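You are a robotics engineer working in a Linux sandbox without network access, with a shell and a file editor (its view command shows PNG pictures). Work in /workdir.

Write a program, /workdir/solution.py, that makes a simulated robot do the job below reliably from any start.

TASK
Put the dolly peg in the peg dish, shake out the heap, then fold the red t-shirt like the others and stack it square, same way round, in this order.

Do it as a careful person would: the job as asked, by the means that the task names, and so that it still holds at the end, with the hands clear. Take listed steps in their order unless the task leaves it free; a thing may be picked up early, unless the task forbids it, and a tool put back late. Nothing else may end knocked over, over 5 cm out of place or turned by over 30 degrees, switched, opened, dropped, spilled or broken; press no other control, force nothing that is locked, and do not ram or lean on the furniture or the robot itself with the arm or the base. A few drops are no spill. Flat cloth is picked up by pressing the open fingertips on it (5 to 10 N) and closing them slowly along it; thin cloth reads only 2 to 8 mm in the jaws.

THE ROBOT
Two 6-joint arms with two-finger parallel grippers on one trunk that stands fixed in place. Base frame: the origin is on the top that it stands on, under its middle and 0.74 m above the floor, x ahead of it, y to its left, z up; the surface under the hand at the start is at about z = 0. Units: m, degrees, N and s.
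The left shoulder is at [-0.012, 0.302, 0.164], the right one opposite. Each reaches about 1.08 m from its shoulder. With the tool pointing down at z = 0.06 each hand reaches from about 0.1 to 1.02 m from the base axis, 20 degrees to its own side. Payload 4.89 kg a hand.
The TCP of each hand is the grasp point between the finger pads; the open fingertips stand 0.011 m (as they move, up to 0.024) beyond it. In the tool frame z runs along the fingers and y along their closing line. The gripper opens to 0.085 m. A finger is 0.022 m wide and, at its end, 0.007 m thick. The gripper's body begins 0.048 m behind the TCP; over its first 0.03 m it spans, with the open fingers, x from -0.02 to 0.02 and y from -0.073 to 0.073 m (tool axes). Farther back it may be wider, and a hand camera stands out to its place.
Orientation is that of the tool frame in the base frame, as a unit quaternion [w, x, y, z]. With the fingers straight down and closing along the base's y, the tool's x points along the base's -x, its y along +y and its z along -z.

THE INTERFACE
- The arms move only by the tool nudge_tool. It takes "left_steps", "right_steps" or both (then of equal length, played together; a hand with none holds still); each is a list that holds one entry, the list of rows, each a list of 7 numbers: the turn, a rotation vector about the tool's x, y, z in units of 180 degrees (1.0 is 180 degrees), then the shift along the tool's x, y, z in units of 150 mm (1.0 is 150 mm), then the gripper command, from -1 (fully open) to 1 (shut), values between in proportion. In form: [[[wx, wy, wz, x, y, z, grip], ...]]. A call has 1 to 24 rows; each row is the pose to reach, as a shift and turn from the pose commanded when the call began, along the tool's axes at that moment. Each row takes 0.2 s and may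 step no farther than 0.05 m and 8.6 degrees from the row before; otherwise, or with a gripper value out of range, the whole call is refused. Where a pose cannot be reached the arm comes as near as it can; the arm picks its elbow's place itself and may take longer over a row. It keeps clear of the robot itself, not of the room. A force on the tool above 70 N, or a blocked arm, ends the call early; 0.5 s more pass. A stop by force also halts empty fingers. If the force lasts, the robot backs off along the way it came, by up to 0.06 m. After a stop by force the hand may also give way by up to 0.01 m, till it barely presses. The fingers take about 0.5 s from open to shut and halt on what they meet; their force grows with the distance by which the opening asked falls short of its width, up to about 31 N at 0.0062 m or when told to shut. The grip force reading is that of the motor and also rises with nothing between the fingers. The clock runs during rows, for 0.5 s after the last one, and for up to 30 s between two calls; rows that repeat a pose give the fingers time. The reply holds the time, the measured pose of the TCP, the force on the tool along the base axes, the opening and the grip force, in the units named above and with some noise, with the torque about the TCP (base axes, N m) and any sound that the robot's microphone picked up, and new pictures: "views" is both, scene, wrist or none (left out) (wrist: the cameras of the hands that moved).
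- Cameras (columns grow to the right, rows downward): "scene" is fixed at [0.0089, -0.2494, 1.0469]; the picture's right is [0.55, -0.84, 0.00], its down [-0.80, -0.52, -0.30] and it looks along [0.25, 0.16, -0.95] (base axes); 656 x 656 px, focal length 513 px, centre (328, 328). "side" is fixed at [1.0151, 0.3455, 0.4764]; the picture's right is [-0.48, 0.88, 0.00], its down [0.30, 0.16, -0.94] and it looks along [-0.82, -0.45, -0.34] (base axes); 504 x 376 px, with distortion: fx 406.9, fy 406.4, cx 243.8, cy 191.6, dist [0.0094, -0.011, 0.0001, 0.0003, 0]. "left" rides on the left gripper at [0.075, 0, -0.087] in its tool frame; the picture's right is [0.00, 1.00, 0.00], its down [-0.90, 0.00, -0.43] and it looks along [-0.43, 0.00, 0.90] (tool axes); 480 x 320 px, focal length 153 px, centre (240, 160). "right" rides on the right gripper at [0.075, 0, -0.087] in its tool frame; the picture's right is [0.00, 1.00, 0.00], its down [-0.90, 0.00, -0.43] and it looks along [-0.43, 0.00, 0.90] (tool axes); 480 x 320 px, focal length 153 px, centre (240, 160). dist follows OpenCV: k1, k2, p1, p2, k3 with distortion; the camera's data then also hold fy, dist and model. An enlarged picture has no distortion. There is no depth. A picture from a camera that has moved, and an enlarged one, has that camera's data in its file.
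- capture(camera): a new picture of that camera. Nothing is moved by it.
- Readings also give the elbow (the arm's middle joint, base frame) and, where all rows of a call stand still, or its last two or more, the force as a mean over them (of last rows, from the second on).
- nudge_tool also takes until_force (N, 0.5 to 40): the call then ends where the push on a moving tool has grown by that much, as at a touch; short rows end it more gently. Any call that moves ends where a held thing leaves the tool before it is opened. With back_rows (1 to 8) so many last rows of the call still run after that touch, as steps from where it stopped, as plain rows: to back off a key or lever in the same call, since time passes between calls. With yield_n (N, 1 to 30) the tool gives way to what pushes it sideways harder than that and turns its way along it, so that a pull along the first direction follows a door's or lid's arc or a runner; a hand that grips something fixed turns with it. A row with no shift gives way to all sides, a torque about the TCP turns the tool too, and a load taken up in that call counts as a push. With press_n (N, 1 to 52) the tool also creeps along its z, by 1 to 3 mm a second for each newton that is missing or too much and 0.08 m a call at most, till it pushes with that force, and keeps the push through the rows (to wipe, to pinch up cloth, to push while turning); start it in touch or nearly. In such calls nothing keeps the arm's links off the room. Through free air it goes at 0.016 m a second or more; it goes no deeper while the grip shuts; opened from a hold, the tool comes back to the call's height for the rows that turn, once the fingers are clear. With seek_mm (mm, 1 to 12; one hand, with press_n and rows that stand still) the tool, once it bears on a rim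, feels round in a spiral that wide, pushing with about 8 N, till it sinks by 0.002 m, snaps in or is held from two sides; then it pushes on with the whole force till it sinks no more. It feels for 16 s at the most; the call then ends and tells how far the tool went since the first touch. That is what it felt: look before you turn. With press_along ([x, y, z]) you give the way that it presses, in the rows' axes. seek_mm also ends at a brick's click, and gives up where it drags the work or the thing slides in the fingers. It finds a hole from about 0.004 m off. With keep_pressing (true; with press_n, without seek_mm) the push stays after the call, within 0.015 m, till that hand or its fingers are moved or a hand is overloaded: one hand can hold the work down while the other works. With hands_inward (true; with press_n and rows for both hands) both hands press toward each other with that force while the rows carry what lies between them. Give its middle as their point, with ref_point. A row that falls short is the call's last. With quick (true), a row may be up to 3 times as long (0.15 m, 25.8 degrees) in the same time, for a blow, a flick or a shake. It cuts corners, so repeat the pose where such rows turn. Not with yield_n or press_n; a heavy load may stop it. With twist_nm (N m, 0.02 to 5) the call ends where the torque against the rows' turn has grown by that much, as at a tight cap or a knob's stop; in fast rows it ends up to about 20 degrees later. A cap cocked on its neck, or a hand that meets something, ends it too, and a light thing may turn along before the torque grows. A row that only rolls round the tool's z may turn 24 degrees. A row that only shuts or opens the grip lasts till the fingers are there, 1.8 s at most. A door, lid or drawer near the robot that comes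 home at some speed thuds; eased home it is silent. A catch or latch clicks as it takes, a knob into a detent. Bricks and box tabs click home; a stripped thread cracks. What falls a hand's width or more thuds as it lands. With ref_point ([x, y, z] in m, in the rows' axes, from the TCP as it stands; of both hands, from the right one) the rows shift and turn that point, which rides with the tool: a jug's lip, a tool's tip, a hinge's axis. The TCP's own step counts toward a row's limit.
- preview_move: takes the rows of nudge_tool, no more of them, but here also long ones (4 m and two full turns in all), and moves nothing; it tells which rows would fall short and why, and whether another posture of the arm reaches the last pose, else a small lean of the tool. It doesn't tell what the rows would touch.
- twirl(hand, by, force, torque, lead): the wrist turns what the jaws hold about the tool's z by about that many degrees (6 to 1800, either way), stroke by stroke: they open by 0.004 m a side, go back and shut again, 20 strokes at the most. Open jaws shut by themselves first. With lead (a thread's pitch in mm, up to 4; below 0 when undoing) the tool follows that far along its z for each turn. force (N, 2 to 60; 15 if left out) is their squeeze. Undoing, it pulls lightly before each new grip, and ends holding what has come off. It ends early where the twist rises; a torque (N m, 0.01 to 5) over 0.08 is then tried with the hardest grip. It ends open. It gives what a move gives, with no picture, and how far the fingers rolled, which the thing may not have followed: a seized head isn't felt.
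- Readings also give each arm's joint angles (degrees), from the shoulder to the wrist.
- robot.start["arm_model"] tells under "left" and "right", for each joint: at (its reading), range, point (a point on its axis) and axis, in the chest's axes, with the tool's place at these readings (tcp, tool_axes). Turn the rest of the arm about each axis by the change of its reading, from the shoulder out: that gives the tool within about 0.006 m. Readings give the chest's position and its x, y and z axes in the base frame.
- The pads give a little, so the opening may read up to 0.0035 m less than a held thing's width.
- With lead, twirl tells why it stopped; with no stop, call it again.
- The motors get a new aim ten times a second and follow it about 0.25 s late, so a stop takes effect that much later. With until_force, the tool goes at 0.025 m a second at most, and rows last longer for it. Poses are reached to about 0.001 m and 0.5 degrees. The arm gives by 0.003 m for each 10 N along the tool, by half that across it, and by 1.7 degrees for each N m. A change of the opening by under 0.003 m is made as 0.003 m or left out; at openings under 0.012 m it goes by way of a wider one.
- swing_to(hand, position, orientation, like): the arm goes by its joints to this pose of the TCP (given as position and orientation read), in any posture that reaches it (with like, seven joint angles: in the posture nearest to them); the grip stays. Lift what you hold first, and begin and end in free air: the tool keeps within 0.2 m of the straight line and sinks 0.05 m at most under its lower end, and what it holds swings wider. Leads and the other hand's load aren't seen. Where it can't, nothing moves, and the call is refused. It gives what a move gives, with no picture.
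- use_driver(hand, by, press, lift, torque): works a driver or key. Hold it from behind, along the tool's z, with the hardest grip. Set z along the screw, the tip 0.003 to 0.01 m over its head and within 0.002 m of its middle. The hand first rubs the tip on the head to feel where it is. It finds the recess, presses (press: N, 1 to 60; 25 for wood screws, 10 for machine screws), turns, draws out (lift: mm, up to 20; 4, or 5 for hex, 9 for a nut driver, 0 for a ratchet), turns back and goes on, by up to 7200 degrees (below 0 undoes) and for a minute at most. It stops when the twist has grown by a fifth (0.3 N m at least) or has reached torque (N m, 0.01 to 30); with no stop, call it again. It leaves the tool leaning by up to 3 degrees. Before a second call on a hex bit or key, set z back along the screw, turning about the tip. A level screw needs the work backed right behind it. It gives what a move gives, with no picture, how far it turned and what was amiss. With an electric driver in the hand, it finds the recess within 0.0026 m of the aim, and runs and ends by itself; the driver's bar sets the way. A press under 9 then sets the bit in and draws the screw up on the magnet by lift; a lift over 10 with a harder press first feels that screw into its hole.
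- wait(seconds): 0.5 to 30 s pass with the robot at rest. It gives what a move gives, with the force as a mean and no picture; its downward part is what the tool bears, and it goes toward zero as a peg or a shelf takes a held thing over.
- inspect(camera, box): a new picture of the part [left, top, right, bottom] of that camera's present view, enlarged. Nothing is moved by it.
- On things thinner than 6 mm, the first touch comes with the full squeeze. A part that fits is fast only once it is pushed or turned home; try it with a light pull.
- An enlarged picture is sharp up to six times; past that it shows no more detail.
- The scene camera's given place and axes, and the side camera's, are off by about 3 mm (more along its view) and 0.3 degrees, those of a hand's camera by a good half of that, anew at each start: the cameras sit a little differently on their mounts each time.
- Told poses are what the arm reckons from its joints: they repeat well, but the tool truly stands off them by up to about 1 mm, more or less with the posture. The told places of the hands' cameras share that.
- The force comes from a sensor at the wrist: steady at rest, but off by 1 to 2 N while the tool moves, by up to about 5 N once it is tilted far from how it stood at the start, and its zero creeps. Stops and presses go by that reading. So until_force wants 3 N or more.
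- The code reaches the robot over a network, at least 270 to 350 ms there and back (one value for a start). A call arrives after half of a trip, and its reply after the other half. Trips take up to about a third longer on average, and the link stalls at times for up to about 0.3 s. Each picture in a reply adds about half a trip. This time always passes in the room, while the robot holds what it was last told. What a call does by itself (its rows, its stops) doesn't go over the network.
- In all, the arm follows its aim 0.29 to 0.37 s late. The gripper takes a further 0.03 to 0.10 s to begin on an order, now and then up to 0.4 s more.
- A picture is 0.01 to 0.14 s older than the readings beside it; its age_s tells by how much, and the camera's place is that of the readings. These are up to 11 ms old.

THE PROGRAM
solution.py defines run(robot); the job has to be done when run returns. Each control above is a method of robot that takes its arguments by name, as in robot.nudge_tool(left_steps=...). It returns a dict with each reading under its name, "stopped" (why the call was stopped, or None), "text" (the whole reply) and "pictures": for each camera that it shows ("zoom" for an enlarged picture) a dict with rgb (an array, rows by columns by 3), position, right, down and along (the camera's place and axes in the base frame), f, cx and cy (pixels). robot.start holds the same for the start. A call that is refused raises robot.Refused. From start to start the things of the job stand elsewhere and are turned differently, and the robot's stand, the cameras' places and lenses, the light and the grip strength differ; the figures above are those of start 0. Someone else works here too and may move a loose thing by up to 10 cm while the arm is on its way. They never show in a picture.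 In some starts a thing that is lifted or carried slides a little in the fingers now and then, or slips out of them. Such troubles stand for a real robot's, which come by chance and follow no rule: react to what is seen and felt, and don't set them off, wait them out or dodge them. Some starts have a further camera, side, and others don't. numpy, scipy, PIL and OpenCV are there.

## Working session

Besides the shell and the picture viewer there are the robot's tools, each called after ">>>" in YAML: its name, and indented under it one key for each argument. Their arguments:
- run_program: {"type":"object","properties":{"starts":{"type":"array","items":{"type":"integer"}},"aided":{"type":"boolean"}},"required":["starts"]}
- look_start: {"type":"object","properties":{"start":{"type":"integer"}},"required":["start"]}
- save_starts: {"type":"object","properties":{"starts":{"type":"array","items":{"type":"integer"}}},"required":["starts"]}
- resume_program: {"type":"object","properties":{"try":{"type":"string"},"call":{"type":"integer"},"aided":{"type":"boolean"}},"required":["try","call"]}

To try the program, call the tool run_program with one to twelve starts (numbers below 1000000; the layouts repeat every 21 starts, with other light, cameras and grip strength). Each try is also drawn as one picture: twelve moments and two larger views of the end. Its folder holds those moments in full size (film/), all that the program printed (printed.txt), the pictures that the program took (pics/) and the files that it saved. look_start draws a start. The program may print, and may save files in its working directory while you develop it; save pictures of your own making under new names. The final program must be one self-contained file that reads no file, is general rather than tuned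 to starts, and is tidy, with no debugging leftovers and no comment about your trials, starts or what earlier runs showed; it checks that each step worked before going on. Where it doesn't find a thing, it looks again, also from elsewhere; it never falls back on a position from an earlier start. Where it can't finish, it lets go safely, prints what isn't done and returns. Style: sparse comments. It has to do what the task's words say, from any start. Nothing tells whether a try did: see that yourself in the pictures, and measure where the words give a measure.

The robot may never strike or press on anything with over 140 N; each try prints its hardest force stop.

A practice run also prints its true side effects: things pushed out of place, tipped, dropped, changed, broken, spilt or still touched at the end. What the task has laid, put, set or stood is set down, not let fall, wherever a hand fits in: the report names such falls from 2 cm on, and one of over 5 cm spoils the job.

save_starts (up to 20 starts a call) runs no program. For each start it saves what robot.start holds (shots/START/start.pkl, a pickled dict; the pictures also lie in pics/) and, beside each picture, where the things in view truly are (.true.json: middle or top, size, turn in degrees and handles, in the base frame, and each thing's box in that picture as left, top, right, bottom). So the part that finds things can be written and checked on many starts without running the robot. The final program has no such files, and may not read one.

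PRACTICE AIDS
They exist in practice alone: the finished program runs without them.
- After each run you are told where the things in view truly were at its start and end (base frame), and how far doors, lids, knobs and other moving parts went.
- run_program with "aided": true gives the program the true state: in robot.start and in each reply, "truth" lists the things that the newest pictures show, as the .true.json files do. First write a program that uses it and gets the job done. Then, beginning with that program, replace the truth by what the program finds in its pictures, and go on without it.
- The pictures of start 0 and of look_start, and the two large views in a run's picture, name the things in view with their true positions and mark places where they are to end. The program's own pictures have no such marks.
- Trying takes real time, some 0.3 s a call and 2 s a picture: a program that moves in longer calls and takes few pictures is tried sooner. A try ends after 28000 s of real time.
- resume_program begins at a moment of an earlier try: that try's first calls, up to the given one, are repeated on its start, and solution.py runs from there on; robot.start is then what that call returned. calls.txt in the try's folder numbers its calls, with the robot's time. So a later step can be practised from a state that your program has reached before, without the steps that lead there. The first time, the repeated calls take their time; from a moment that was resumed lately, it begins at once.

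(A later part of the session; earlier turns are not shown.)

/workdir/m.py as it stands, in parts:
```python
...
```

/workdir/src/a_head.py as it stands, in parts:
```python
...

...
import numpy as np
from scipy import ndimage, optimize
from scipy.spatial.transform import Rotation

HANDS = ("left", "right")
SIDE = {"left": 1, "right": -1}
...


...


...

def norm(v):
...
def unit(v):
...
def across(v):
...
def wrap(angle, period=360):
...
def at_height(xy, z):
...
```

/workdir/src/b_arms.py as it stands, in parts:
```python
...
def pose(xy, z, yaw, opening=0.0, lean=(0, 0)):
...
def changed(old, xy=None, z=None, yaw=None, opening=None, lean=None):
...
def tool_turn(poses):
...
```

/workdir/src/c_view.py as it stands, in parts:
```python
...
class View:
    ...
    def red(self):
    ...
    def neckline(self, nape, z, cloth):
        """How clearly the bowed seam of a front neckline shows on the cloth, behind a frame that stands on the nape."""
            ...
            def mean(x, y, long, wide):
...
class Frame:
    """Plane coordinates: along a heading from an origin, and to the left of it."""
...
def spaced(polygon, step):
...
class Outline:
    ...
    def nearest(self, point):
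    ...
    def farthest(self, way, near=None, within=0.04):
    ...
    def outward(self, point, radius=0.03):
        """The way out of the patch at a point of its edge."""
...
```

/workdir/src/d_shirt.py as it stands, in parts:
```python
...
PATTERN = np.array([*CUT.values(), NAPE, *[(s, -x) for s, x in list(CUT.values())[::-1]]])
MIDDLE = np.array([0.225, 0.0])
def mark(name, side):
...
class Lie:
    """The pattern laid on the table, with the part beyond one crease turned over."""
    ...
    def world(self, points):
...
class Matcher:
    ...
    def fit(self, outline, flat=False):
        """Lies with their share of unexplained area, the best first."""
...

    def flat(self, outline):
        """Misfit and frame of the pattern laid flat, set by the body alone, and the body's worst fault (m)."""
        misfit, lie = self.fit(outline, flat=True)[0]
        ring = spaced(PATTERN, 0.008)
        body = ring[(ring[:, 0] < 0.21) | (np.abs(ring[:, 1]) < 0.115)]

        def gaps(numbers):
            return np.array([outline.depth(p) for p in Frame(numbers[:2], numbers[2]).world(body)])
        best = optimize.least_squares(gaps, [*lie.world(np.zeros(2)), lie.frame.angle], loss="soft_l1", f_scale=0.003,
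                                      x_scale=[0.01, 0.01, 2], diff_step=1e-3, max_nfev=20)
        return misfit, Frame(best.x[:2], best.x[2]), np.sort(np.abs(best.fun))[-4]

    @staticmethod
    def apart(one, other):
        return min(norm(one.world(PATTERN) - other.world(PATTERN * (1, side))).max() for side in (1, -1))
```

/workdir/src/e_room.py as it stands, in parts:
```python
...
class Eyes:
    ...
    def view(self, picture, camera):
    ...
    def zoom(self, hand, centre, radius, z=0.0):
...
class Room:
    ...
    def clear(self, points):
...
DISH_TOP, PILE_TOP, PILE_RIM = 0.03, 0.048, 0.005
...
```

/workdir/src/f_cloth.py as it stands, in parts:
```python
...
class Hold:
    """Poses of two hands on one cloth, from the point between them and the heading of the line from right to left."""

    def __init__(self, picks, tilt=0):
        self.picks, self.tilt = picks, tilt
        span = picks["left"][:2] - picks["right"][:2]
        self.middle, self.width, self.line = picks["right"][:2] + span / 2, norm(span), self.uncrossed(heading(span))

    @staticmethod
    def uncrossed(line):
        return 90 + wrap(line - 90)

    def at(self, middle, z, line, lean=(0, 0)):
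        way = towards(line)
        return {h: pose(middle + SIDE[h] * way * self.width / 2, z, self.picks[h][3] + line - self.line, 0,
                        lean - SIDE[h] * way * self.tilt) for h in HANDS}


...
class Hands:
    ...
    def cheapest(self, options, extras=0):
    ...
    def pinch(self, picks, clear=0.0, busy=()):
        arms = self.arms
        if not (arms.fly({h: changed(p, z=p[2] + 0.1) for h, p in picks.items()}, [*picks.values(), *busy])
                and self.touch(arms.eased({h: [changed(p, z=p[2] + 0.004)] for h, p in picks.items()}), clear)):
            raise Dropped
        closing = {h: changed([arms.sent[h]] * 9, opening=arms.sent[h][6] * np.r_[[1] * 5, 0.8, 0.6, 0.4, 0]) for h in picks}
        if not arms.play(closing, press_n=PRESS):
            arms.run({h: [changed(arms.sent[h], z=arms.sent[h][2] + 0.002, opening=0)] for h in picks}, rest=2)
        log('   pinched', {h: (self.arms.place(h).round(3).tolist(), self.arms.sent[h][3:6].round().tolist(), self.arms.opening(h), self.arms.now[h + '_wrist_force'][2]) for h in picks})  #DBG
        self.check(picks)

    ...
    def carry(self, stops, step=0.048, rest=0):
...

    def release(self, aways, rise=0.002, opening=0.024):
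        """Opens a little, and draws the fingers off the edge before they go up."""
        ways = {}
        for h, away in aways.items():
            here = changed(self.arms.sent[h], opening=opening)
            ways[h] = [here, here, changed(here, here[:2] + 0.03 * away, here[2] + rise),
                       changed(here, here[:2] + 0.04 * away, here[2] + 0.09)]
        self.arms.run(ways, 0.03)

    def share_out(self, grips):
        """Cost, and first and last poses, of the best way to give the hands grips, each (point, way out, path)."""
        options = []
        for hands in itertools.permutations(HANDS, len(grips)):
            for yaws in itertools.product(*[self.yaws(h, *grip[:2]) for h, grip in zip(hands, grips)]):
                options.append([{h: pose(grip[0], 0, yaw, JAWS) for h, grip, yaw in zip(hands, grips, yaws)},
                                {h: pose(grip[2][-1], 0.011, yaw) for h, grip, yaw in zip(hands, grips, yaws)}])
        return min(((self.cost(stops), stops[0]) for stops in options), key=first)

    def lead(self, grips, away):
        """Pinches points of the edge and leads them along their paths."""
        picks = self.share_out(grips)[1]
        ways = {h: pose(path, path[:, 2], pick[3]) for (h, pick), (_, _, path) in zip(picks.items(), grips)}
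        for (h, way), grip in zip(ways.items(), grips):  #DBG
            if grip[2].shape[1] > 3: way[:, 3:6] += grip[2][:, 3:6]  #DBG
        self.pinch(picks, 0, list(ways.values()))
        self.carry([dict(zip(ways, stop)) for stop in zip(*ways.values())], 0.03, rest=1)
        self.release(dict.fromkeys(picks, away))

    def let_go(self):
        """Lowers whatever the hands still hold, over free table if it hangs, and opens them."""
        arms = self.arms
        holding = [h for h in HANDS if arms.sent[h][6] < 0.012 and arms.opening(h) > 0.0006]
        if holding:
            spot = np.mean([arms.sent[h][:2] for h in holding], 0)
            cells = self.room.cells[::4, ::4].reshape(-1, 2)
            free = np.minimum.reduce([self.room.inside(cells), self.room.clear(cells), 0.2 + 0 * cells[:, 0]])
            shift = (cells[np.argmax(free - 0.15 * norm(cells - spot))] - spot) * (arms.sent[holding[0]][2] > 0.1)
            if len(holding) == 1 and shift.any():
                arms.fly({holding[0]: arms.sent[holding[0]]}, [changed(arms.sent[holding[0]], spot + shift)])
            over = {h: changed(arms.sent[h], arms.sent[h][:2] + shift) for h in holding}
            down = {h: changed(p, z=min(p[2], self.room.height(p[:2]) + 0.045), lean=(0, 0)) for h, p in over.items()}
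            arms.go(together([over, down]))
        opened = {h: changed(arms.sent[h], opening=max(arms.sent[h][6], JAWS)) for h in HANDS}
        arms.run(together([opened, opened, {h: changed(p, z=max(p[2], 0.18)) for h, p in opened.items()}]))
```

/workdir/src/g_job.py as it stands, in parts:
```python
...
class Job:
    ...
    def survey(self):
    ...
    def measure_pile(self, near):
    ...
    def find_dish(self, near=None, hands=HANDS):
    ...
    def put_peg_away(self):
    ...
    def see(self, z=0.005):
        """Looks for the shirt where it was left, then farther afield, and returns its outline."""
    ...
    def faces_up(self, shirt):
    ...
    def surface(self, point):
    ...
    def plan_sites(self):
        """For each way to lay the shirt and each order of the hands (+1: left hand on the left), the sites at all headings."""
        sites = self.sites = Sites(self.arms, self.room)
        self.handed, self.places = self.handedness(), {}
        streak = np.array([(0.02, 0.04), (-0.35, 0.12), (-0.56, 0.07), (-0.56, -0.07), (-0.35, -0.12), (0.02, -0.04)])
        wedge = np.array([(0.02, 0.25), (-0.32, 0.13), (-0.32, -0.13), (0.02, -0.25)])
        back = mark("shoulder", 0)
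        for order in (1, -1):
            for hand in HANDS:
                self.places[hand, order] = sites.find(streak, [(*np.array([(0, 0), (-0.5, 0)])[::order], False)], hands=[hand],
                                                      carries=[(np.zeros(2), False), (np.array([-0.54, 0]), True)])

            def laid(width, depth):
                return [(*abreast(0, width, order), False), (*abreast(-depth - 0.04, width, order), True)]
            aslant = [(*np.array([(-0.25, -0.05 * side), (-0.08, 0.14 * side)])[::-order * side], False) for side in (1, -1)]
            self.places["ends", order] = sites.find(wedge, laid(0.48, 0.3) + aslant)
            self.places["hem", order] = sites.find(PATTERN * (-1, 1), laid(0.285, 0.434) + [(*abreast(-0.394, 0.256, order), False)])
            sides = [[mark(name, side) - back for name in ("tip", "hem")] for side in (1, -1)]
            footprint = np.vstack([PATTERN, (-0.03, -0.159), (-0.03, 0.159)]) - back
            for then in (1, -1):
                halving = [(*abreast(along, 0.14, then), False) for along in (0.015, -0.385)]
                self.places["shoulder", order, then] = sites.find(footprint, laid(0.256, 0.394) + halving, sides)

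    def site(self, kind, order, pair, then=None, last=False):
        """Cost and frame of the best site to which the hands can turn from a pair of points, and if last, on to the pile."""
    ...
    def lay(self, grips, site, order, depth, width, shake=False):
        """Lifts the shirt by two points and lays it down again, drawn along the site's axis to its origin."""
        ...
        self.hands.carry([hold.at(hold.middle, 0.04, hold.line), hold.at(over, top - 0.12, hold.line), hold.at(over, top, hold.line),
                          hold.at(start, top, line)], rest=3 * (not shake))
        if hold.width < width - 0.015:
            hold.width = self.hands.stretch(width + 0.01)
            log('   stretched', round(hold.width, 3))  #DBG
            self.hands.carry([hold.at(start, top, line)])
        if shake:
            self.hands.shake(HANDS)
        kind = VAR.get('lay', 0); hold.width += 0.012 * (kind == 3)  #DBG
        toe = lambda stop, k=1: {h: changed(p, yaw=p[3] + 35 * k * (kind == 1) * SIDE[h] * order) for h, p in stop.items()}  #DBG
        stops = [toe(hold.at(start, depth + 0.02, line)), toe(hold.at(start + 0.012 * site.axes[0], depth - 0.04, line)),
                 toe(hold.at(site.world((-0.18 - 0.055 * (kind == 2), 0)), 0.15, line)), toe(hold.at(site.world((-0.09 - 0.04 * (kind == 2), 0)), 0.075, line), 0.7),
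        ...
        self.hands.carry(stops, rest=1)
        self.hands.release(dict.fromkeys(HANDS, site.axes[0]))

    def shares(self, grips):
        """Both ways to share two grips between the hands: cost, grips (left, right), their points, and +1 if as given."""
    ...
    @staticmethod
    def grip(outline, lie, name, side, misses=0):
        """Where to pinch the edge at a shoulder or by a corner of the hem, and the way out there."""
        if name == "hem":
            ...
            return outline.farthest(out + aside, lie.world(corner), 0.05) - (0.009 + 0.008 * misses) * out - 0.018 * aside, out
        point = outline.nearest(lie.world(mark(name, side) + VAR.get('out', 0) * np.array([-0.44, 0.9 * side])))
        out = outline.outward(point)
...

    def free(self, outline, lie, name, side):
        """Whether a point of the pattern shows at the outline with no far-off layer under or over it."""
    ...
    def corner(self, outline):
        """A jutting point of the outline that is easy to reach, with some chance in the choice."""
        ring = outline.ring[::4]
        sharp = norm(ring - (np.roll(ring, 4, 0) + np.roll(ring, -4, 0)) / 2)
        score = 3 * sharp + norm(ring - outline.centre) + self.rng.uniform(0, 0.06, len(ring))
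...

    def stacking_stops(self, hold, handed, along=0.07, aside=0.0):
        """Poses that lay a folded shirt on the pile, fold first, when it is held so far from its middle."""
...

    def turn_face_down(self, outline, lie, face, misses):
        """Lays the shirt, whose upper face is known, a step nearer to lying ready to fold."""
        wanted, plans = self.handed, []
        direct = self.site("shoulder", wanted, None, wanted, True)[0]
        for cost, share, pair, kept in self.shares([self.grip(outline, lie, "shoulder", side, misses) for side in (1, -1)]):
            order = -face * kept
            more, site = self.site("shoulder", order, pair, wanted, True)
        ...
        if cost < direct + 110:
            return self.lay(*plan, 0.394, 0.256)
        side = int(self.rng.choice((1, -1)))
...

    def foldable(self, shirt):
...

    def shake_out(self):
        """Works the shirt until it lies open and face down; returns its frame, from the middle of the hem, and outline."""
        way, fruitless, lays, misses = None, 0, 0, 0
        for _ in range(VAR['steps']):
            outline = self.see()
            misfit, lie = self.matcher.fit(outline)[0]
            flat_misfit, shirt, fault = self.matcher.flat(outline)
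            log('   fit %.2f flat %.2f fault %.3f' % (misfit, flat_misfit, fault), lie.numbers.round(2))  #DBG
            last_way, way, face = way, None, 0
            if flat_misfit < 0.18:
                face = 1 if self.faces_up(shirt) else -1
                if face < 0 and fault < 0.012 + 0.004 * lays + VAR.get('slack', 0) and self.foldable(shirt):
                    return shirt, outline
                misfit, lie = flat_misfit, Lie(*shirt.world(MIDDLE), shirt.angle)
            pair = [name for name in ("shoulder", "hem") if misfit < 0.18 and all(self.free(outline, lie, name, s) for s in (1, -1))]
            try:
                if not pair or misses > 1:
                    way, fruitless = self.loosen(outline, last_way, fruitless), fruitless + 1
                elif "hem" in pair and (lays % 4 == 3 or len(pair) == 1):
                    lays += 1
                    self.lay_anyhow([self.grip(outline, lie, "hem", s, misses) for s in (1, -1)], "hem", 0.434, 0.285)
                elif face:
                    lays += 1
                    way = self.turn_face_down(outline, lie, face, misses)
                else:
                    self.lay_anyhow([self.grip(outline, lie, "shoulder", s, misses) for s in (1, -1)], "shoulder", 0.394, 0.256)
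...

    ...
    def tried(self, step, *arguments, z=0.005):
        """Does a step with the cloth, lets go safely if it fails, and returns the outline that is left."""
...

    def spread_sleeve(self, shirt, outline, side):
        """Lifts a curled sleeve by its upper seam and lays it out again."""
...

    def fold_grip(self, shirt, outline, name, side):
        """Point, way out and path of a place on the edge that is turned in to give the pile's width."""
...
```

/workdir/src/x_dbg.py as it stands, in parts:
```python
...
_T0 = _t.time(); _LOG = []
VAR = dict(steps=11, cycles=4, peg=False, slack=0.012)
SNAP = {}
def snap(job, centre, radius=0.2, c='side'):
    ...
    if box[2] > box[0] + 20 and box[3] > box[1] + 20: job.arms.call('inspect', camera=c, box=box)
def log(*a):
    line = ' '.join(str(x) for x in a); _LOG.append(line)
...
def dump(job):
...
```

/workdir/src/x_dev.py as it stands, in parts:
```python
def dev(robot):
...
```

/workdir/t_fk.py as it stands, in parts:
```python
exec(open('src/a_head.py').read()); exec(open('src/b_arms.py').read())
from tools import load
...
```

```bash
cd /workdir && cp -r src old/src_018 && python3 - <<'E'
import re
def sub(path, old, new, count=1):
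    s=open(path).read()
    assert old in s, (path, old[:60])
    open(path,'w').write(s.replace(old,new,count))
def between(path, a, b, new):
    s=open(path).read(); i=s.index(a); j=s.index(b,i) if b else len(s)
    open(path,'w').write(s[:i]+new+s[j:])

# ---- matcher
between('src/d_shirt.py','    def flat(self','    @staticmethod\n    def apart','''    def flat(self, outline):
        """Misfit and frame of the pattern laid flat, set by the body alone, and the body's worst fault (m)."""
        misfit, lie = self.fit(outline, flat=True)[0]
        return misfit, *self.settle(Frame(lie.world(np.zeros(2)), lie.frame.angle), outline)

    @staticmethod
    def settle(shirt, outline, folded=0):
        """Shifts the frame till the body meets the outline; a side that is folded in is left out."""
        ring = spaced(PATTERN, 0.008)
        body = ring[((ring[:, 0] < 0.21) | (np.abs(ring[:, 1]) < 0.115)) & (folded * ring[:, 1] < 0.075)]

        def gaps(numbers):
            return np.array([outline.depth(p) for p in Frame(numbers[:2], numbers[2]).world(body)])
        best = optimize.least_squares(gaps, [*shirt.origin, shirt.angle], loss="soft_l1", f_scale=0.003,
                                      x_scale=[0.01, 0.01, 2], diff_step=1e-3, max_nfev=20)
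        return Frame(best.x[:2], best.x[2]), np.sort(np.abs(best.fun))[-4]

''')
s=open('src/d_shirt.py').read().rstrip('\n')
s+='''


def extents(frame, outline, stations, axis=0):
    """The outline's upper and lower bounds across one axis of the frame, at stations along it."""
    local = frame.local(outline.ring)
    offs = np.abs(local[:, axis] - np.array(stations)[:, None])
    bands = [local[off < off.min() + 0.004, 1 - axis] for off in offs]
    return np.array([[band.max() for band in bands], [band.min() for band in bands]])


def sleeve_reach(shirt, outline, side):
    return (side * extents(shirt, outline, np.arange(0.29, 0.37, 0.005))).max()


class Package:
    """A folded shirt: its frame (from the middle, heading to the collar), size, and how far anything sticks out."""

    def __init__(self, outline, angle):
        self.outline, frame = outline, Frame(outline.centre, angle)
        along, aside = np.linspace(-0.085, 0.065, 16), np.linspace(-0.07, 0.07, 15)
        for _ in range(3):
            sides, fold = extents(frame, outline, along), extents(frame, outline, aside, 1)[1]
            slopes = [stats.siegelslopes(side, along)[0] for side in sides] + [-stats.siegelslopes(fold, aside)[0]]
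            middle = (frame.local(outline.ring)[:, 0].max() + np.median(fold)) / 2, np.median(sides, 1).mean()
            frame = Frame(frame.world(middle), frame.angle + np.degrees(np.arctan(np.mean(slopes))))
        local = frame.local(outline.ring)
        self.frame, self.size = frame, np.ptp(local, axis=0)
        self.fill = outline.area / self.size.prod()
        self.jut = max(np.abs(local[:, 1]).max() - np.ptp(np.median(sides, 1)) / 2, np.median(fold) - fold.min())


'''
open('src/d_shirt.py','w').write(s)
sub('src/a_head.py','ndimage, optimize','ndimage, optimize, stats')

# ---- hands
f='src/f_cloth.py'
sub(f,'''        closing = {h: changed([arms.sent[h]] * 9, opening=arms.sent[h][6] * np.r_[[1] * 5, 0.8, 0.6, 0.4, 0]) for h in picks}
''','''        closing = {h: changed([arms.sent[h]] * 10, opening=arms.sent[h][6] * np.r_[[1] * 5, 0.8, 0.6, 0.4, 0, 0]) for h in picks}
        for rows in closing.values():
            # Leaning jaws sink as they shut, so that the lower finger stays on the table.
            _, y, z = tool_turn(rows[0]).as_matrix()[0].T
            rows[:, :3] -= np.outer((rows[0, 6] - rows[:, 6]) / 2 * abs(y[2]), z / z[2])
''')
between(f,'    def release(','    def share_out','''    def release(self, aways, rise=0.002, opening=0.024, draw=0.03):
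        """Opens a little, and draws the fingers off the edge before they go up."""
        ways = {}
        for h, away in aways.items():
            here = changed(self.arms.sent[h], opening=opening)
            ways[h] = [here, here, changed(here, here[:2] + draw * away, here[2] + rise),
                       changed(here, here[:2] + (draw + 0.01) * away, here[2] + 0.09)]
        self.arms.run(ways, 0.03)

''')
sub(f,'pose(grip[2][-1], 0.011, yaw) for','pose(grip[2][-1], grip[2][-1, 2], yaw, 0, grip[2][-1, 3:]) for')
between(f,'        ways = {h: pose(path, path[:, 2], pick[3])','    def let_go','''        ways = {h: pose(path, path[:, 2], pick[3], 0, path[:, 3:]) for (h, pick), (_, _, path) in zip(picks.items(), grips)}
        self.pinch(picks, 0, list(ways.values()))
        self.carry([dict(zip(ways, stop)) for stop in zip(*ways.values())], 0.03, rest=1)
        self.release(dict.fromkeys(picks, away), 0.002 + 0.0003 * VAR['sidelean'])

''')

# ---- job
g='src/g_job.py'
between(g,"        kind = VAR.get('lay', 0)","        self.hands.release(dict.fromkeys(HANDS, site.axes[0]))",'''        hold.width += 0.01 * (not shake)
        stops = [hold.at(site.world((-short, 0)), z, line) for short, z in (
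            (depth + 0.04, depth + 0.02), (depth + 0.028, depth - 0.04), (0.18, 0.15), (0.09, 0.075), (0.035, 0.03), (0, 0.013))]
        self.hands.carry(stops, rest=1)
''')
sub(g,'def grip(outline, lie, name, side, misses=0):\n        """Where to pinch the edge at a shoulder or by a corner of the hem, and the way out there."""',
 'def grip(outline, lie, name, side, misses=0, beyond=0.0):\n        """Where to pinch the edge by a corner of the hem, or at or beyond a shoulder, and the way out there."""')
sub(g,"VAR.get('out', 0) * np.array([-0.44, 0.9 * side])",'beyond * unit(mark("tip", side) - mark(name, side))')
sub(g,'laid(0.256, 0.394) + halving','laid(0.29, 0.394) + halving')
sub(g,'''    def turn_face_down(self, outline, lie, face, misses):
        """Lays the shirt, whose upper face is known, a step nearer to lying ready to fold."""
        wanted, plans = self.handed, []
''','''    def turn_face_down(self, outline, lie, face, misses, beyonds):
        """Lays the shirt, whose upper face is known, a step nearer to lying ready to fold."""
        wanted, plans = self.handed, []
        grips = [self.grip(outline, lie, "shoulder", side, misses, beyond) for side, beyond in zip((1, -1), beyonds)]
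''')
sub(g,'self.shares([self.grip(outline, lie, "shoulder", side, misses) for side in (1, -1)]):\n            order','self.shares(grips):\n            order')
sub(g,'return self.lay(*plan, 0.394, 0.256)','return self.lay(*plan, 0.394, 0.256 + 0.85 * sum(beyonds))')
sub(g,'''        """A jutting point of the outline that is easy to reach, with some chance in the choice."""
        ring = outline.ring[::4]
''','''        """A jutting point of the outline that is easy to reach, with some chance in the choice; on the pile, the middle."""
        ring = outline.ring[::4]
        if self.room.clear(ring).max() < 0.03:
            return outline.centre, self.pile.axes[1]
''')
between(g,'    def shake_out(self):','            try:\n                if not pair','''    def shake_out(self):
        """Works the shirt until it lies open and face down; returns its frame, from the middle of the hem, and outline."""
        way, fruitless, lays, misses = None, 0, 0, 0
        for _ in range(VAR['steps']):
            outline = self.see()
            misfit, lie = self.matcher.fit(outline)[0]
            flat_misfit, shirt, fault = self.matcher.flat(outline)
            log('   fit %.2f flat %.2f fault %.3f' % (misfit, flat_misfit, fault), lie.numbers.round(2))  #DBG
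            last_way, way, face = way, None, 0
            if flat_misfit < 0.18:
                face = 1 if self.faces_up(shirt) else -1
                reach = np.array([sleeve_reach(shirt, outline, side) for side in (1, -1)])
                log('REACH', reach.round(3), 'face', face, 'lays', lays)  #DBG
                if face < 0 and fault < 0.012 + 0.003 * lays and reach.min() > 0.222 - 0.004 * lays ** 1.6 and self.foldable(shirt):
                    return shirt, outline
                # Held beyond the shoulder, a sleeve curls less; held by the neck, one that is doubled over falls free.
                beyonds = np.where((reach < 0.178) & (lays % 2 == 0), -0.04, np.clip(reach - 0.165, 0.01, VAR['out']))
                log('   beyonds', beyonds.round(3))  #DBG
                misfit, lie = flat_misfit, Lie(*shirt.world(MIDDLE), shirt.angle)
            pair = [name for name in ("shoulder", "hem") if misfit < 0.18 and all(self.free(outline, lie, name, s) for s in (1, -1))]
''')
sub(g,'lays % 4 == 3','lays % 6 == 5')
sub(g,'self.turn_face_down(outline, lie, face, misses)\n','self.turn_face_down(outline, lie, face, misses, beyonds)\n')
between(g,'    def spread_sleeve(',None,'''    def fold_grip(self, shirt, outline, name, side, crease):
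        """Point, way out and path (place and lean) of a place on the edge that is turned in along a crease."""
        ahead, aside = shirt.axes * [[1], [side]]
        if name == "hem":
            corner = outline.farthest(aside - 0.6 * ahead, shirt.world(mark(name, side)), 0.08)
            point, out, slack, low = outline.nearest(corner + 0.02 * ahead + 0.005 * aside), aside, 0.009, 0.012
        else:
            point = outline.farthest(aside, shirt.world((0.325, side * 0.22)), 0.1)
            band = outline.ring[(norm(outline.ring - shirt.world((0.325, side * 0.2))) < 0.075) & ((point - outline.ring) @ aside < 0.02)]
            point = outline.nearest(band.mean(0) if len(band) else point)
            out, slack, low = outline.outward(point), 0.016, 0.024
        along, far = shirt.local(point) * (1, side)
        start, end = point - 0.007 * out, shirt.world((along, side * (2 * crease + slack - far)))
        log('   grip', name, np.round([along, far], 3))  #DBG
        low += 0.00015 * VAR['sidelean']
        share = np.arange(1, 7) / 6
        heights = low * share + 0.3 * norm(end - start) * np.sin(np.pi * share)
        return start, out, np.c_[start + np.outer((1 - np.cos(np.pi * share)) / 2, end - start), heights, np.outer(VAR['sidelean'] * share, aside)]

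    def fold_side(self, shirt, outline, side):
        """Turns one side in: with both hands where they can, and then what still stands out."""
        crease, away = self.pile_size[1] / 2, -side * shirt.axes[1]
        if VAR['sleeves'] and sleeve_reach(shirt, outline, side) > 0.185:
            outline = self.tried(self.hands.lead, [self.fold_grip(shirt, outline, "sleeve", side, 0.157)], away)
        for attempt in range(4):
            over = (side * extents(shirt, outline, (0.035, 0.25, 0.28, 0.31, 0.35))).max(0) - crease
            log('   over', side, over.round(3))  #DBG
            names = [name for name, worst in (("sleeve", over[1:].max()), ("hem", over[0])) if worst > 0.016]
            if not names:
                break
            grips = [self.fold_grip(shirt, outline, name, side, crease) for name in names]
            cost = self.hands.share_out(grips)[0]
            log('fold', side, names, round(cost))  #DBG
            outline = self.tried(self.hands.lead, grips[:1] if cost > 80 else grips, away)
        return outline

    @staticmethod
    def strip(shirt, outline):
        """The frame of the shirt with its sides turned in, and its widths."""
        stations = np.arange(0.03, 0.39, 0.025)
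        sides = extents(shirt, outline, stations)
        slope, aside = stats.siegelslopes(sides.mean(0), stations)
        frame = Frame(shirt.world((0, aside)), shirt.angle + np.degrees(slope))
        hem = np.median(extents(frame, outline, np.linspace(-0.07, 0.07, 8), 1)[1])
        log('strip', np.round([aside, np.degrees(slope), hem, frame.local(outline.ring)[:, 0].max() - hem], 3), np.ptp(sides, axis=0).round(3))  #DBG
        return Frame(frame.world((hem, 0)), frame.angle), np.ptp(sides, axis=0)

    def halve(self, strip, outline, deeper):
        """Brings the shoulders of the strip over onto its hem."""
        ahead, aside = strip.axes
        options = []
        for order in (1, -1):
            corners = {h: outline.farthest(ahead + 1.2 * SIDE[h] * order * aside) for h in HANDS}
            for yaws in itertools.product(*[self.hands.yaws(h, corners[h], ahead) for h in HANDS]):
                hold = Hold({h: pose(corners[h] - 0.016 * SIDE[h] * order * aside - (VAR['depth'] + deeper) * ahead, 0, yaw, 0.045,
                                     -3 * ahead - 8 * SIDE[h] * order * aside) for h, yaw in zip(HANDS, yaws)}, 8)
                options.append([hold.picks, hold.at(strip.world((0.04, 0)), 0.035, hold.line, VAR['lean'] * ahead)])
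        hold = Hold(self.hands.cheapest(options)[0], 8)
        along, off = strip.local(hold.middle)
        skew, end = wrap(hold.line - strip.angle - 90, 180), 0.432 - along
        log('halve', np.round([along, off, hold.width, skew], 3))  #DBG
        self.hands.pinch(hold.picks, 0.016)
        hold.width += 0.01
        stops = [hold.at(strip.world((s, off)), z, hold.line - 2 * share * skew, VAR['lean'] * share * ahead) for s, z, share in (
            (along - 0.02, 0.06, 0.15), (along - 0.09, 0.14, 0.45), (0.21, 0.185, 0.7), (end + 0.1, 0.13, 0.9), (end, 0.038, 1))]
        if VAR.get('film'):  #DBG
            for _ in range(2): self.hands.carry(stops[:3], 0.03); stops = stops[3:] if len(stops) > 3 else stops[-1:]; snap(self, at_height(strip.world((0.15, 0)), 0.08), 0.17)  #DBG
        self.hands.carry(stops, 0.03, rest=1)
        self.centre, self.radius = strip.world((0.11, 0)), 0.18
        self.hands.release(dict.fromkeys(HANDS, -ahead), 0.015, 0.034, 0.05)

    def package(self, outline, angle):
        folded = Package(outline, angle)
        frame, size = folded.frame, folded.size
        nape = Frame(frame.world((size[0] / 2 - 0.014, 0)), frame.angle)
        collar = self.view.neckline(nape, self.surface(frame.origin) + 0.025, self.view.red())
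        log('folded', frame.origin.round(3), round(frame.angle), 'size', size.round(3), 'fill %.2f jut %.3f collar %.3f' % (folded.fill, folded.jut, collar))  #DBG
        stereo(self, frame.origin)  #DBG
        snap(self, at_height(frame.origin, self.surface(frame.origin) + 0.02), 0.15)  #DBG
        return folded

    def stack(self, folded, deeper):
        """Takes the folded shirt by both sides near its collar and lays it on the pile."""
        ahead, aside = folded.frame.axes
        along, options = folded.size[0] / 2 - 0.05 - deeper, []
        edges = extents(folded.frame, folded.outline, [along])[:, 0]
        for handed in (1, -1):
            spots = folded.frame.world([(along, edge - np.sign(edge) * (0.018 + deeper)) for edge in edges])[::-handed]
            for yaws in itertools.product(*[self.hands.yaws(h, spot, aside) for h, spot in zip(HANDS, spots)]):
                hold = Hold({h: pose(spot, 0, yaw, 0.055, 10 * SIDE[h] * handed * aside) for h, spot, yaw in zip(HANDS, spots, yaws)}, 10)
                options.append([hold.picks, *self.stacking_stops(hold, handed, along, edges.mean())])
        picks, *stops = self.hands.cheapest(options)
        hold = Hold(picks, 10)
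        log('stack', hold.middle.round(3), round(hold.line), 'width %.3f along %.3f' % (hold.width, along))  #DBG
        self.hands.pinch(picks, 0.02)
        top = stops[0]["left"][2]
        self.hands.carry([hold.at(hold.middle - 0.03 * ahead, 0.1, hold.line), hold.at(hold.middle - 0.12 * ahead, top, hold.line), stops[0]], rest=3)
        self.centre, self.radius = self.pile.origin, 0.18
        if VAR.get('film'): snap(self, at_height(self.pile.world((-0.1, 0)), 0.17), 0.17)  #DBG
        self.hands.carry(stops[1:], 0.03, rest=1)
        log('   laid', {h: self.arms.sent[h][3:6].round().tolist() for h in HANDS})  #DBG
        out = unit(stops[-1]["left"][:2] - stops[-1]["right"][:2])
        self.hands.release({h: SIDE[h] * out for h in HANDS}, 0.015, 0.04)

    def fold(self):
        shirt, outline = self.shake_out()
        self.centre, self.radius = shirt.world(MIDDLE), 0.28
        outline = self.fold_side(shirt, outline, 1)
        moved = shirt  #DBG
        shirt = self.matcher.settle(shirt, outline, 1)[0]
        log('   moved', moved.local(shirt.world([(0, 0), (0.4, 0)])).round(3).tolist())  #DBG
        outline = self.fold_side(shirt, outline, -1)
        for attempt in range(3):
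            strip, widths = self.strip(shirt, outline)
            outline = self.tried(self.halve, strip, outline, 0.006 * attempt, z=0.018)
            if np.ptp(outline.ring @ strip.axes[0]) < 0.38:
                break
        return self.package(outline, strip.angle + 180)

    def do_shirt(self):
        self.plan_sites()
        dump(self)  #DBG
        rng = np.random.default_rng(VAR.get('start', 0))
        for count in range(VAR['cycles']):
            k = VAR.get('start', 0) + count
            VAR.update(sleeves=k % 2, lean=int(rng.choice([20, 35, 50])), sidelean=int(rng.choice([0, 30])), out=float(rng.choice([0.025, 0.04])),
                       depth=float(rng.choice([0.013, 0.007])), film=count == 0)
            log('VARIANT', {k: VAR[k] for k in ('sleeves', 'lean', 'sidelean', 'out', 'depth')})
            folded = self.fold()
            if np.abs(folded.size - self.pile_size).max() > 0.05:
                continue
            self.measure_pile(self.pile.origin)
            folded = self.package(self.tried(self.stack, folded, 0, z=PILE_TOP + 0.02), self.pile.angle)
            log('RESULT', self.pile.local(folded.frame.origin).round(3), round(wrap(folded.frame.angle - self.pile.angle)), (folded.size - self.pile_size).round(3))


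def run(robot):
    if dev(robot): return  #DBG
    job = Job(robot)
    try:
        job.survey()
        if VAR['peg']: job.put_peg_away()
        else: job.find_dish()
        job.do_shirt()
    except (GiveUp, robot.Refused) as reason:
        print("Not done:", reason)
        if job.hands:
            job.hands.let_go()
''')
sub('src/x_dbg.py',"VAR = dict(steps=11, cycles=4, peg=False, slack=0.012)","VAR = dict(steps=16, cycles=3, peg=False)")
sub('src/x_dbg.py','def log(*a):','''def stereo(job, centre):
    if VAR.get('mock'): return
    h = job.eyes.hand; p = job.arms.sent[h]
    job.arms.run({h: [changed(p, p[:2] + 0.06 * unit(across(p[:2] - job.arms.arm[h].base[:2])) * SIDE[h])]}, rest=1)
    job.eyes.zoom(h, centre, 0.18, job.surface(centre) + 0.02)
def log(*a):''')
E
cat mock.py; sh build.sh; python3 m.py 0,1,2,5,10 q
```

```text
from dev import *
from scipy.spatial.transform import Rotation as R
from scipy.spatial import Delaunay
import scipy.sparse as sp
from scipy.sparse.csgraph import shortest_path
G=use('a_head','b_arms','c_view','d_shirt'); norm,unit,towards,across,at_height,Frame,View=[G[k] for k in 'norm unit towards across at_height Frame View'.split()]
class Refused(Exception): pass
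class Cloth:
    def __init__(s,rng):
        P=G['PATTERN']; o=G['Outline'](P); B=[]
        for a,b in zip(P,np.roll(P,-1,0)):
            n=max(1,int(round(norm(b-a)/.022))); B+=[a+(b-a)*k/n for k in range(n)]
        I=[(x,y+.011*(i%2)) for i,x in enumerate(np.arange(0,.44,.019)) for y in np.arange(-.242,.24,.022)]
        U=np.array(B+[p for p in I if o.depth(p)>.011]); T=Delaunay(U).simplices
        T=T[[o.depth(U[t].mean(0))>.001 for t in T]]
        E=np.unique(np.sort(np.vstack([T[:,[0,1]],T[:,[1,2]],T[:,[0,2]]]),1),axis=0)
        s.U,s.T,s.E=U,T,E; s.L=norm(U[E[:,0]]-U[E[:,1]]); n=len(U)
        s.D=sp.csr_matrix((np.r_[np.ones(len(E)),-np.ones(len(E))],(np.r_[np.arange(len(E)),np.arange(len(E))],E.T.ravel())),(len(E),n))
        s.Dt=(sp.diags(1.5/np.asarray(abs(s.D).sum(0)).ravel())@s.D.T).tocsr()
        d=norm(U[:,None]-U); s.geo=shortest_path(np.where(d<.06,d,0))
        s.X=at_height(U,0); s.V=0*s.X; s.rng=rng; s.held={}; s.still=0
    def step(s,grips,floor,n=8,dt=.025):
        if not s.held and s.still>3: return
        s.still=0 if s.held else s.still+1
        for k in range(n):
            X0=s.X; X=X0+(s.V*.7+[0,0,-4*dt])*dt+s.rng.normal(0,1e-4,X0.shape)*[.2,.2,1]
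            fl=floor(X0[:,:2]); pins=[]
            for h,(ids,off) in s.held.items():
                a,b=grips[h]; pins.append((ids,a+(b-a)*(k+1)/n+off))
            for it in range(14):
                d=s.D@X; l=np.sqrt((d*d).sum(1))+1e-9
                X=X-s.Dt@(d*(1-s.L/l)[:,None])*.9
                if it%5==0:
                    for ids,p in pins:
                        r=X-p[0]; l=norm(r)+1e-9; X=p[0]+r*np.minimum(1,s.geo[ids[0]]*1.01/l)[:,None]
                for ids,p in pins: X[ids]=p
                pen=np.maximum(fl-X[:,2],0); X[:,2]+=pen
                m=X[:,:2]-X0[:,:2]; X[:,:2]-=m*np.minimum(1,.8*pen/(norm(m)+1e-9))[:,None]
            s.V=(X-X0)/dt; s.X=X
class Mock:
    Refused=Refused
    def __init__(s,i,lay,flat=None,seed=0,verbose=True):
        st=load(i); s.rng=np.random.default_rng(seed+i); s.lay=lay; s.t=0; s.n=0; s.warn=[]; s.verbose=verbose; s.cloth_t=0
        s.p={h:np.array(st[h+'_position'],float) for h in ('left','right')}
        s.R={h:R.from_quat(np.roll(st[h+'_orientation'],-1)) for h in s.p}; s.o={h:.085 for h in s.p}
        s.scene=st['pictures']['scene']; s.c=Cloth(s.rng); s.pegheld=None; s.frames=[]; s.st=st
        s.start=st; s.A=G['Arms'](s); c=s.c
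        if flat: c.X=at_height(Frame(flat[:2],flat[2]).world((c.U-G['MIDDLE'])*(1,flat[3])),0)
        else:
            c.X=at_height(Frame(lay['heap'],s.rng.uniform(0,360)).world(c.U-G['MIDDLE']),0); k=s.rng.integers(len(c.U)); c.held={'left':([k],np.zeros((1,3)))}
            way=np.vstack([np.linspace(c.X[k],[*lay['heap'],.55],14),np.linspace([*lay['heap'],.55],[*lay['heap'],.02],24)+s.rng.normal(0,.015,(24,3))])
            for a,b in zip(way,way[1:]): c.step({'left':(a,b)},lambda p:0*p[:,0])
            c.held={}; c.X=at_height(lay['heap']+(c.U-G['MIDDLE'])*.38@Frame((0,0),s.rng.uniform(0,360)).axes,0); c.V*=0; c.still=10
        s.start={**st,**s.reply(),'pictures':{k:s.render(k) for k in ('scene','left','right')}}
    def w(s,t):
        s.warn.append((s.n,t))
        if s.verbose: print('   MOCK',s.n,t)
    def floor(s,p):
        l=np.abs(Frame(s.lay['pile'][:2],s.lay['pile'][2]).local(p)); return .05*((l[:,0]<.115)&(l[:,1]<.095))
    def reply(s,stopped=None,text=''):
        s.n+=1; r=dict(time_s=round(s.t,1),stopped=stopped,text=text,pictures={})
        for h in s.p:
            o=s.o[h] if s.o[h]>.016 else .016 if s.pegheld and s.pegheld[0]==h else max(s.o[h],.003*(h in s.c.held))
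            r.update({h+'_position':s.p[h].round(4).tolist(),h+'_orientation':np.roll(s.R[h].as_quat(),1).tolist(),h+'_opening':o,h+'_wrist_force':[0,0,0],h+'_grasp_force':0})
        return r
    def poses(s):
        s.A.now.update(s.reply()); s.n-=1
        for h in s.p: s.A.sent[h][6]=s.o[h]; s.A.reread(h)
        return s.A.sent
    def nudge_tool(s,left_steps=None,right_steps=None,quick=False,press_n=None,until_force=None,views=None,**kw):
        rows={h:np.array(v[0]) for h,v in (('left',left_steps),('right',right_steps)) if v}
        n=len(next(iter(rows.values()))); assert 1<=n<=24 and all(len(r)==n for r in rows.values())
        goal={h:(s.p[h]+s.R[h].apply(r[:,3:6]*.15),s.R[h]*R.from_rotvec(r[:,:3]*np.pi),(1-r[:,6])/2*.085) for h,r in rows.items()}
        for h,r in rows.items():
            k=3 if quick else 1; q=R.from_rotvec(np.vstack([[0,0,0],r[:,:3]])*np.pi)
            if norm(np.diff(np.vstack([[0,0,0],r[:,3:6]]),axis=0)).max()*.15>.05*k or np.degrees((q[:-1].inv()*q[1:]).magnitude()).max()>8.6*k or abs(r[:,6]).max()>1: raise Refused('row')
        stopped=None; c=s.c; sink=dict.fromkeys(rows,0)
        for k in range(n):
            tip=lambda h:s.p[h]+s.R[h].apply([0,0,.02]); old={h:tip(h) for h in s.p}
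            for h,(P,Q,O) in goal.items():
                s.R[h]=Q[k]; s.p[h]=P[k].copy(); was=s.o[h]; s.o[h]=O[k]
                ground=s.floor(P[k][None,:2])[0]; low=P[k][2]+Q[k].apply([0,0,0.023])[2]-abs(Q[k].apply([0,1,0])[2])*O[k]/2-ground
                if press_n and low<.08: s.p[h]+=Q[k].apply([0,0,1])*(low-.002)/-Q[k].apply([0,0,1])[2]
                elif low<-.002 and not until_force: s.w('%s tips %.3f under'%(h,low))
                elif low<.002 and until_force and P[k][2]<old[h][2]+.02: s.p[h][2]-=low; stopped='the force on the tool changed by as much as was asked'
                if O[k]<.012<=was:
                    l=s.R[h].inv().apply(c.X-tip(h)); ids=np.nonzero((abs(l[:,0])<.014)&(abs(l[:,1])<.0175)&(l[:,2]<.012))[0]
                    if len(ids): ids=ids[np.argsort(norm(l[ids]))]; c.held[h]=(ids,(c.X[ids]-tip(h))*.3); old[h]=tip(h); s.X0=c.X.copy(); s.top=0; s.p0=tip(h)
                    elif norm(tip(h)[:2]-s.lay['peg'][:2])<.03 and s.p[h][2]<.04: s.pegheld=(h,s.lay['peg'][2]-s.poses()[h][3])
                if O[k]>.012 and h in c.held: s.ideal({g:tip(g) for g in c.held}); c.held={}
                if O[k]>.018 and s.pegheld and s.pegheld[0]==h: s.pegheld=None
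            if s.pegheld: h=s.pegheld[0]; s.lay['peg']=[*tip(h)[:2],s.poses()[h][3]+s.pegheld[1]]
            c.step({h:(old[h],tip(h)) for h in s.p},s.floor); s.t+=.2; s.cloth_t+=.2*(c.still<4)
            s.top=max(getattr(s,'top',0),*[s.p[g][2] for g in c.held],0)
            ps=s.poses(); gap=s.A.clearance({})[0]
            if gap<0: s.w('gap %.3f'%gap)
            for h in rows:
                if s.A.arm[h].slack(ps[h])[0]<-.02: s.w(h+' reach %s'%ps[h].round(2).tolist())
                if abs(ps[h][3]-s.A.arm[h].solve(ps[h])['swing'][0])>170: s.w(h+' twist')
            if len(c.held)==2:
                over=norm(tip('left')-tip('right'))-c.geo[np.ix_(c.held['left'][0],c.held['right'][0])].min()
                if until_force and over>0: stopped='the force on the tool changed by as much as was asked'
                if over>.05: s.w('overstretched %.3f'%over)
            if stopped: break
        if not c.held and c.still==9:
            off=[p for p in c.X if G['Outline'](s.lay['table']).depth(p[:2])<-.04] ; c.still=10
            if off: s.w('over edge %d'%len(off))
        s.t+=.8
        return s.reply(stopped)
    def ideal(s,tips):
        c=s.c; T=[t[:2] for t in tips.values()]; ids=[c.held[g][0][0] for g in tips]
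        if len(T)==1 and s.top<.2:
            n=unit(T[0]-s.p0[:2]); m=(T[0]+s.p0[:2])/2; X=s.X0[:,:2]; d=np.minimum((X-m)@n,0); X=X-2*d[:,None]*n
        elif s.top<.24:
            n=unit(T[-1]-s.p0[:2]); m=(T[-1]+s.p0[:2])/2; X=s.X0[:,:2]; d=np.minimum((X-m)@n,0); X=X-2*d[:,None]*n
        elif len(T)==1:
            a=unit(c.X[:,:2].mean(0)-T[0]); r=c.U-c.U[ids[0]]; far=unit(r[norm(r).argmax()]); X=T[0]+norm(r)[:,None]*a*.98+(r@across(far))[:,None]*across(a)*.4
        else:
            if s.floor(np.array(T)).any():
                F=Frame(s.lay['pile'][:2],s.lay['pile'][2]); u=c.U.copy(); u[:,1]=np.clip(u[:,1],-.094,.094)*np.sign((c.U[ids[0],1]-c.U[ids[1],1])*(F.local(T[0])-F.local(T[1]))[1]); u[:,0]=abs(u[:,0]-.21)-.112
                c.X=at_height(F.world(u),.05+.02*(c.U[:,0]>.21)); c.V*=0; c.still=9; return
            e=unit(T[0]-T[1]); m=(T[0]+T[1])/2; n=across(e); n*=np.sign((c.X[:,:2].mean(0)-m)@n); A,B=c.U[ids]; r=c.U-(A+B)/2; ee=unit(A-B); d=r@across(ee); d*=np.sign(d.mean())
            if d.min()<-.075: d=abs(d)
            X=m+(r@ee)[:,None]*e+d[:,None]*n
        c.X=at_height(X,s.floor(X)); c.V*=0; c.still=9
    def wait(s,seconds): s.t+=seconds; return s.reply()
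    def cam(s,name):
        if name in('scene','side'): return {k:s.scene[k] for k in s.scene if k!='rgb'},(656,656)
        q=s.R[name]
        return dict(position=s.p[name]+q.apply([.075,0,-.087]),right=q.apply([0,1,0]),down=q.apply(unit([-.9,0,-.43])),along=q.apply(unit([-.43,0,.9])),f=153,cx=240,cy=160),(480,320)
    def render(s,name,box=None):
        c,(W,H)=s.cam(name)
        if box is not None:
            assert all(isinstance(b,int) for b in box) and 0<=box[0]<box[2]<=W and 0<=box[1]<box[3]<=H,box
            k=min(W/(box[2]-box[0]),H/(box[3]-box[1])); c.update(f=c['f']*k,cx=W/2+(c['cx']-(box[0]+box[2])/2)*k,cy=H/2+(c['cy']-(box[1]+box[3])/2)*k)
        im=np.full((H,W,3),(150,135,120),np.uint8); c['rgb']=im; v=View(c); L=s.lay
        def px(P): return np.int32(np.clip(v.pixel(P),-2e4,2e4)*16)
        def poly(P,col,z=None):
            P=P if z is None else at_height(P,z); d=(P-v.position)@v.axes[2]
            if d.max()<.03: return
            if d.min()<.03:
                Q=[]
                for a,b,u,w in zip(P,np.roll(P,-1,0),d-.03,np.roll(d,-1)-.03):
                    if u>0: Q.append(a)
                    if u*w<0: Q.append(a+(b-a)*u/(u-w))
                P=np.array(Q)
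            cv2.fillPoly(im,[px(P)],col,shift=4)
        rect=lambda q,a,b:Frame(q[:2],q[2]).world(np.array([[1,1],[1,-1],[-1,-1],[-1,1]])*(a/2,b/2))
        poly(L['table'],(95,125,150),0); poly(rect(L['pile'],.246,.216),(150,100,60),.008); poly(rect(L['pile'],.229,.189),(20,50,80),.028); poly(rect(L['pile'],.229,.189),(160,130,35),.045)
        arc=lambda a,b:np.c_[-a*np.cos(np.linspace(-1.4,1.4,16)),b*np.sin(np.linspace(-1.4,1.4,16))]
        poly(Frame(L['pile'][:2],L['pile'][2]).world(np.vstack([arc(.066,.06),arc(.062,.056)[::-1]])+[.111,0]),(130,105,28),.048)
        if 'board' in L: poly(rect(L['board'],.251,.072),(75,100,80),.008)
        poly(rect(L['dish'],.125,.066),(200,200,195),.03); poly(rect(L['dish'],.115,.056),(160,160,155),.03); poly(rect(L['peg'],.097,.016),(190,165,120),.016+(s.p[s.pegheld[0]][2]-.016 if s.pegheld else 0))
        X=s.c.X
        for t in s.c.T: poly(X[t],(150,55,48))
        k=np.argmin(norm(s.c.U[s.c.T].mean(1)-[.37,0])); t=s.c.T[k]; a,b=s.c.U[t[1:]]-s.c.U[t[0]]
        if np.cross(X[t[1]]-X[t[0]],X[t[2]]-X[t[0]])@(v.position-X[t[0]])*(a[0]*b[1]-a[1]*b[0])>0:
            from scipy.interpolate import LinearNDInterpolator as LI
            poly(np.nan_to_num(LI(s.c.U,X)(np.vstack([arc(.066,.06)[1:-1],arc(.062,.056)[-2:0:-1]])+[.424,0])),(120,43,38))
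        ps=s.poses()
        for h in s.p:
            A,B,_=s.A.arm[h].capsules(ps[h])
            for j,(a,b,r) in enumerate(zip(A[0],B[0],G['Arm'].RADII)):
                if h==name and j>6: continue
                for p in np.linspace(a,b,14):
                    d=(p-v.position)@v.axes[2]
                    if d>.08: cv2.circle(im,tuple(int(t) for t in px(p)),int(16*v.f*r*.9/d),(110,150,180) if j<4 else (50,50,50),-1,shift=4)
        if name in s.p: poly(s.p[name]+s.R[name].apply([[0,.02+s.o[name]/2,.015],[0,-.02-s.o[name]/2,.015],[.02,-.08,-.07],[.02,.08,-.07]]),(15,15,15))
        c['rgb']=np.clip(im+s.rng.normal(0,2,im.shape),0,255).astype(np.uint8); s.t+=.4
        return c
    def capture(s,camera): return {**s.reply(),'pictures':{camera:s.render(camera)}}
    def inspect(s,camera,box):
        p=s.render(camera,box); s.frames.append((s.n,p)); return {**s.reply(),'pictures':{'zoom':p}}
    def sheet(s,n=6,last=24):
        ims=[]
        for k,p in s.frames[-last:]:
            im=cv2.resize(p['rgb'][...,::-1],(300,int(300*p['rgb'].shape[0]/p['rgb'].shape[1]))); cv2.putText(im,str(k),(3,14),0,.5,(0,255,255),1); ims.append(im)
        cv2.imwrite('v/a.jpg',sheet(ims,n))
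def layout(i):
    L=json.load(open('lay2.json'))[str(i%21)]; L['table']=np.array(L['table']); L['pile'][2]+=90; L.pop('board',None); return L
== 0 cpu 19 sim 181 handedness VARIANT trail ends lay shoulder lay REACH fold fold strip halve folded stack folded RESULT ['handedness [51. 56. 61. 66. 36. 41. 82. 87.]'] [] [] 0
== 1 cpu 18 sim 173 handedness VARIANT trail ends lay shoulder lay REACH fold fold strip halve folded stack folded RESULT ['handedness [376.  31. 346.   8. 222.  96. 219.  81.]'] [] [] 0
== 2 cpu 19 sim 200 handedness VARIANT trail ends lay shoulder lay REACH facing lay REACH fold fold strip halve folded stack folded RESULT ['handedness [393. 309.  39.  18.  93.  93.  30.  27.]'] [] [] 0
== 5 cpu 17 sim 174 handedness VARIANT trail ends lay shoulder lay REACH fold fold strip halve folded stack folded RESULT ['handedness [ 42.  41.  12.  10. 232. 231.  16.  15.]'] [(69, 'gap -0.001'), (69, 'gap -0.007')] ['gap -0.00', 'gap -0.01'] 4
== 10 cpu 19 sim 214 handedness VARIANT trail ends lay shoulder lay REACH facing lay REACH fold fold strip halve folded stack folded RESULT ['handedness [215.  78.  91.  26.  84.  84.  73.  62.]'] [(82, 'gap -0.005'), (82, 'gap -0.001')] ['gap -0.00'] 2
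```

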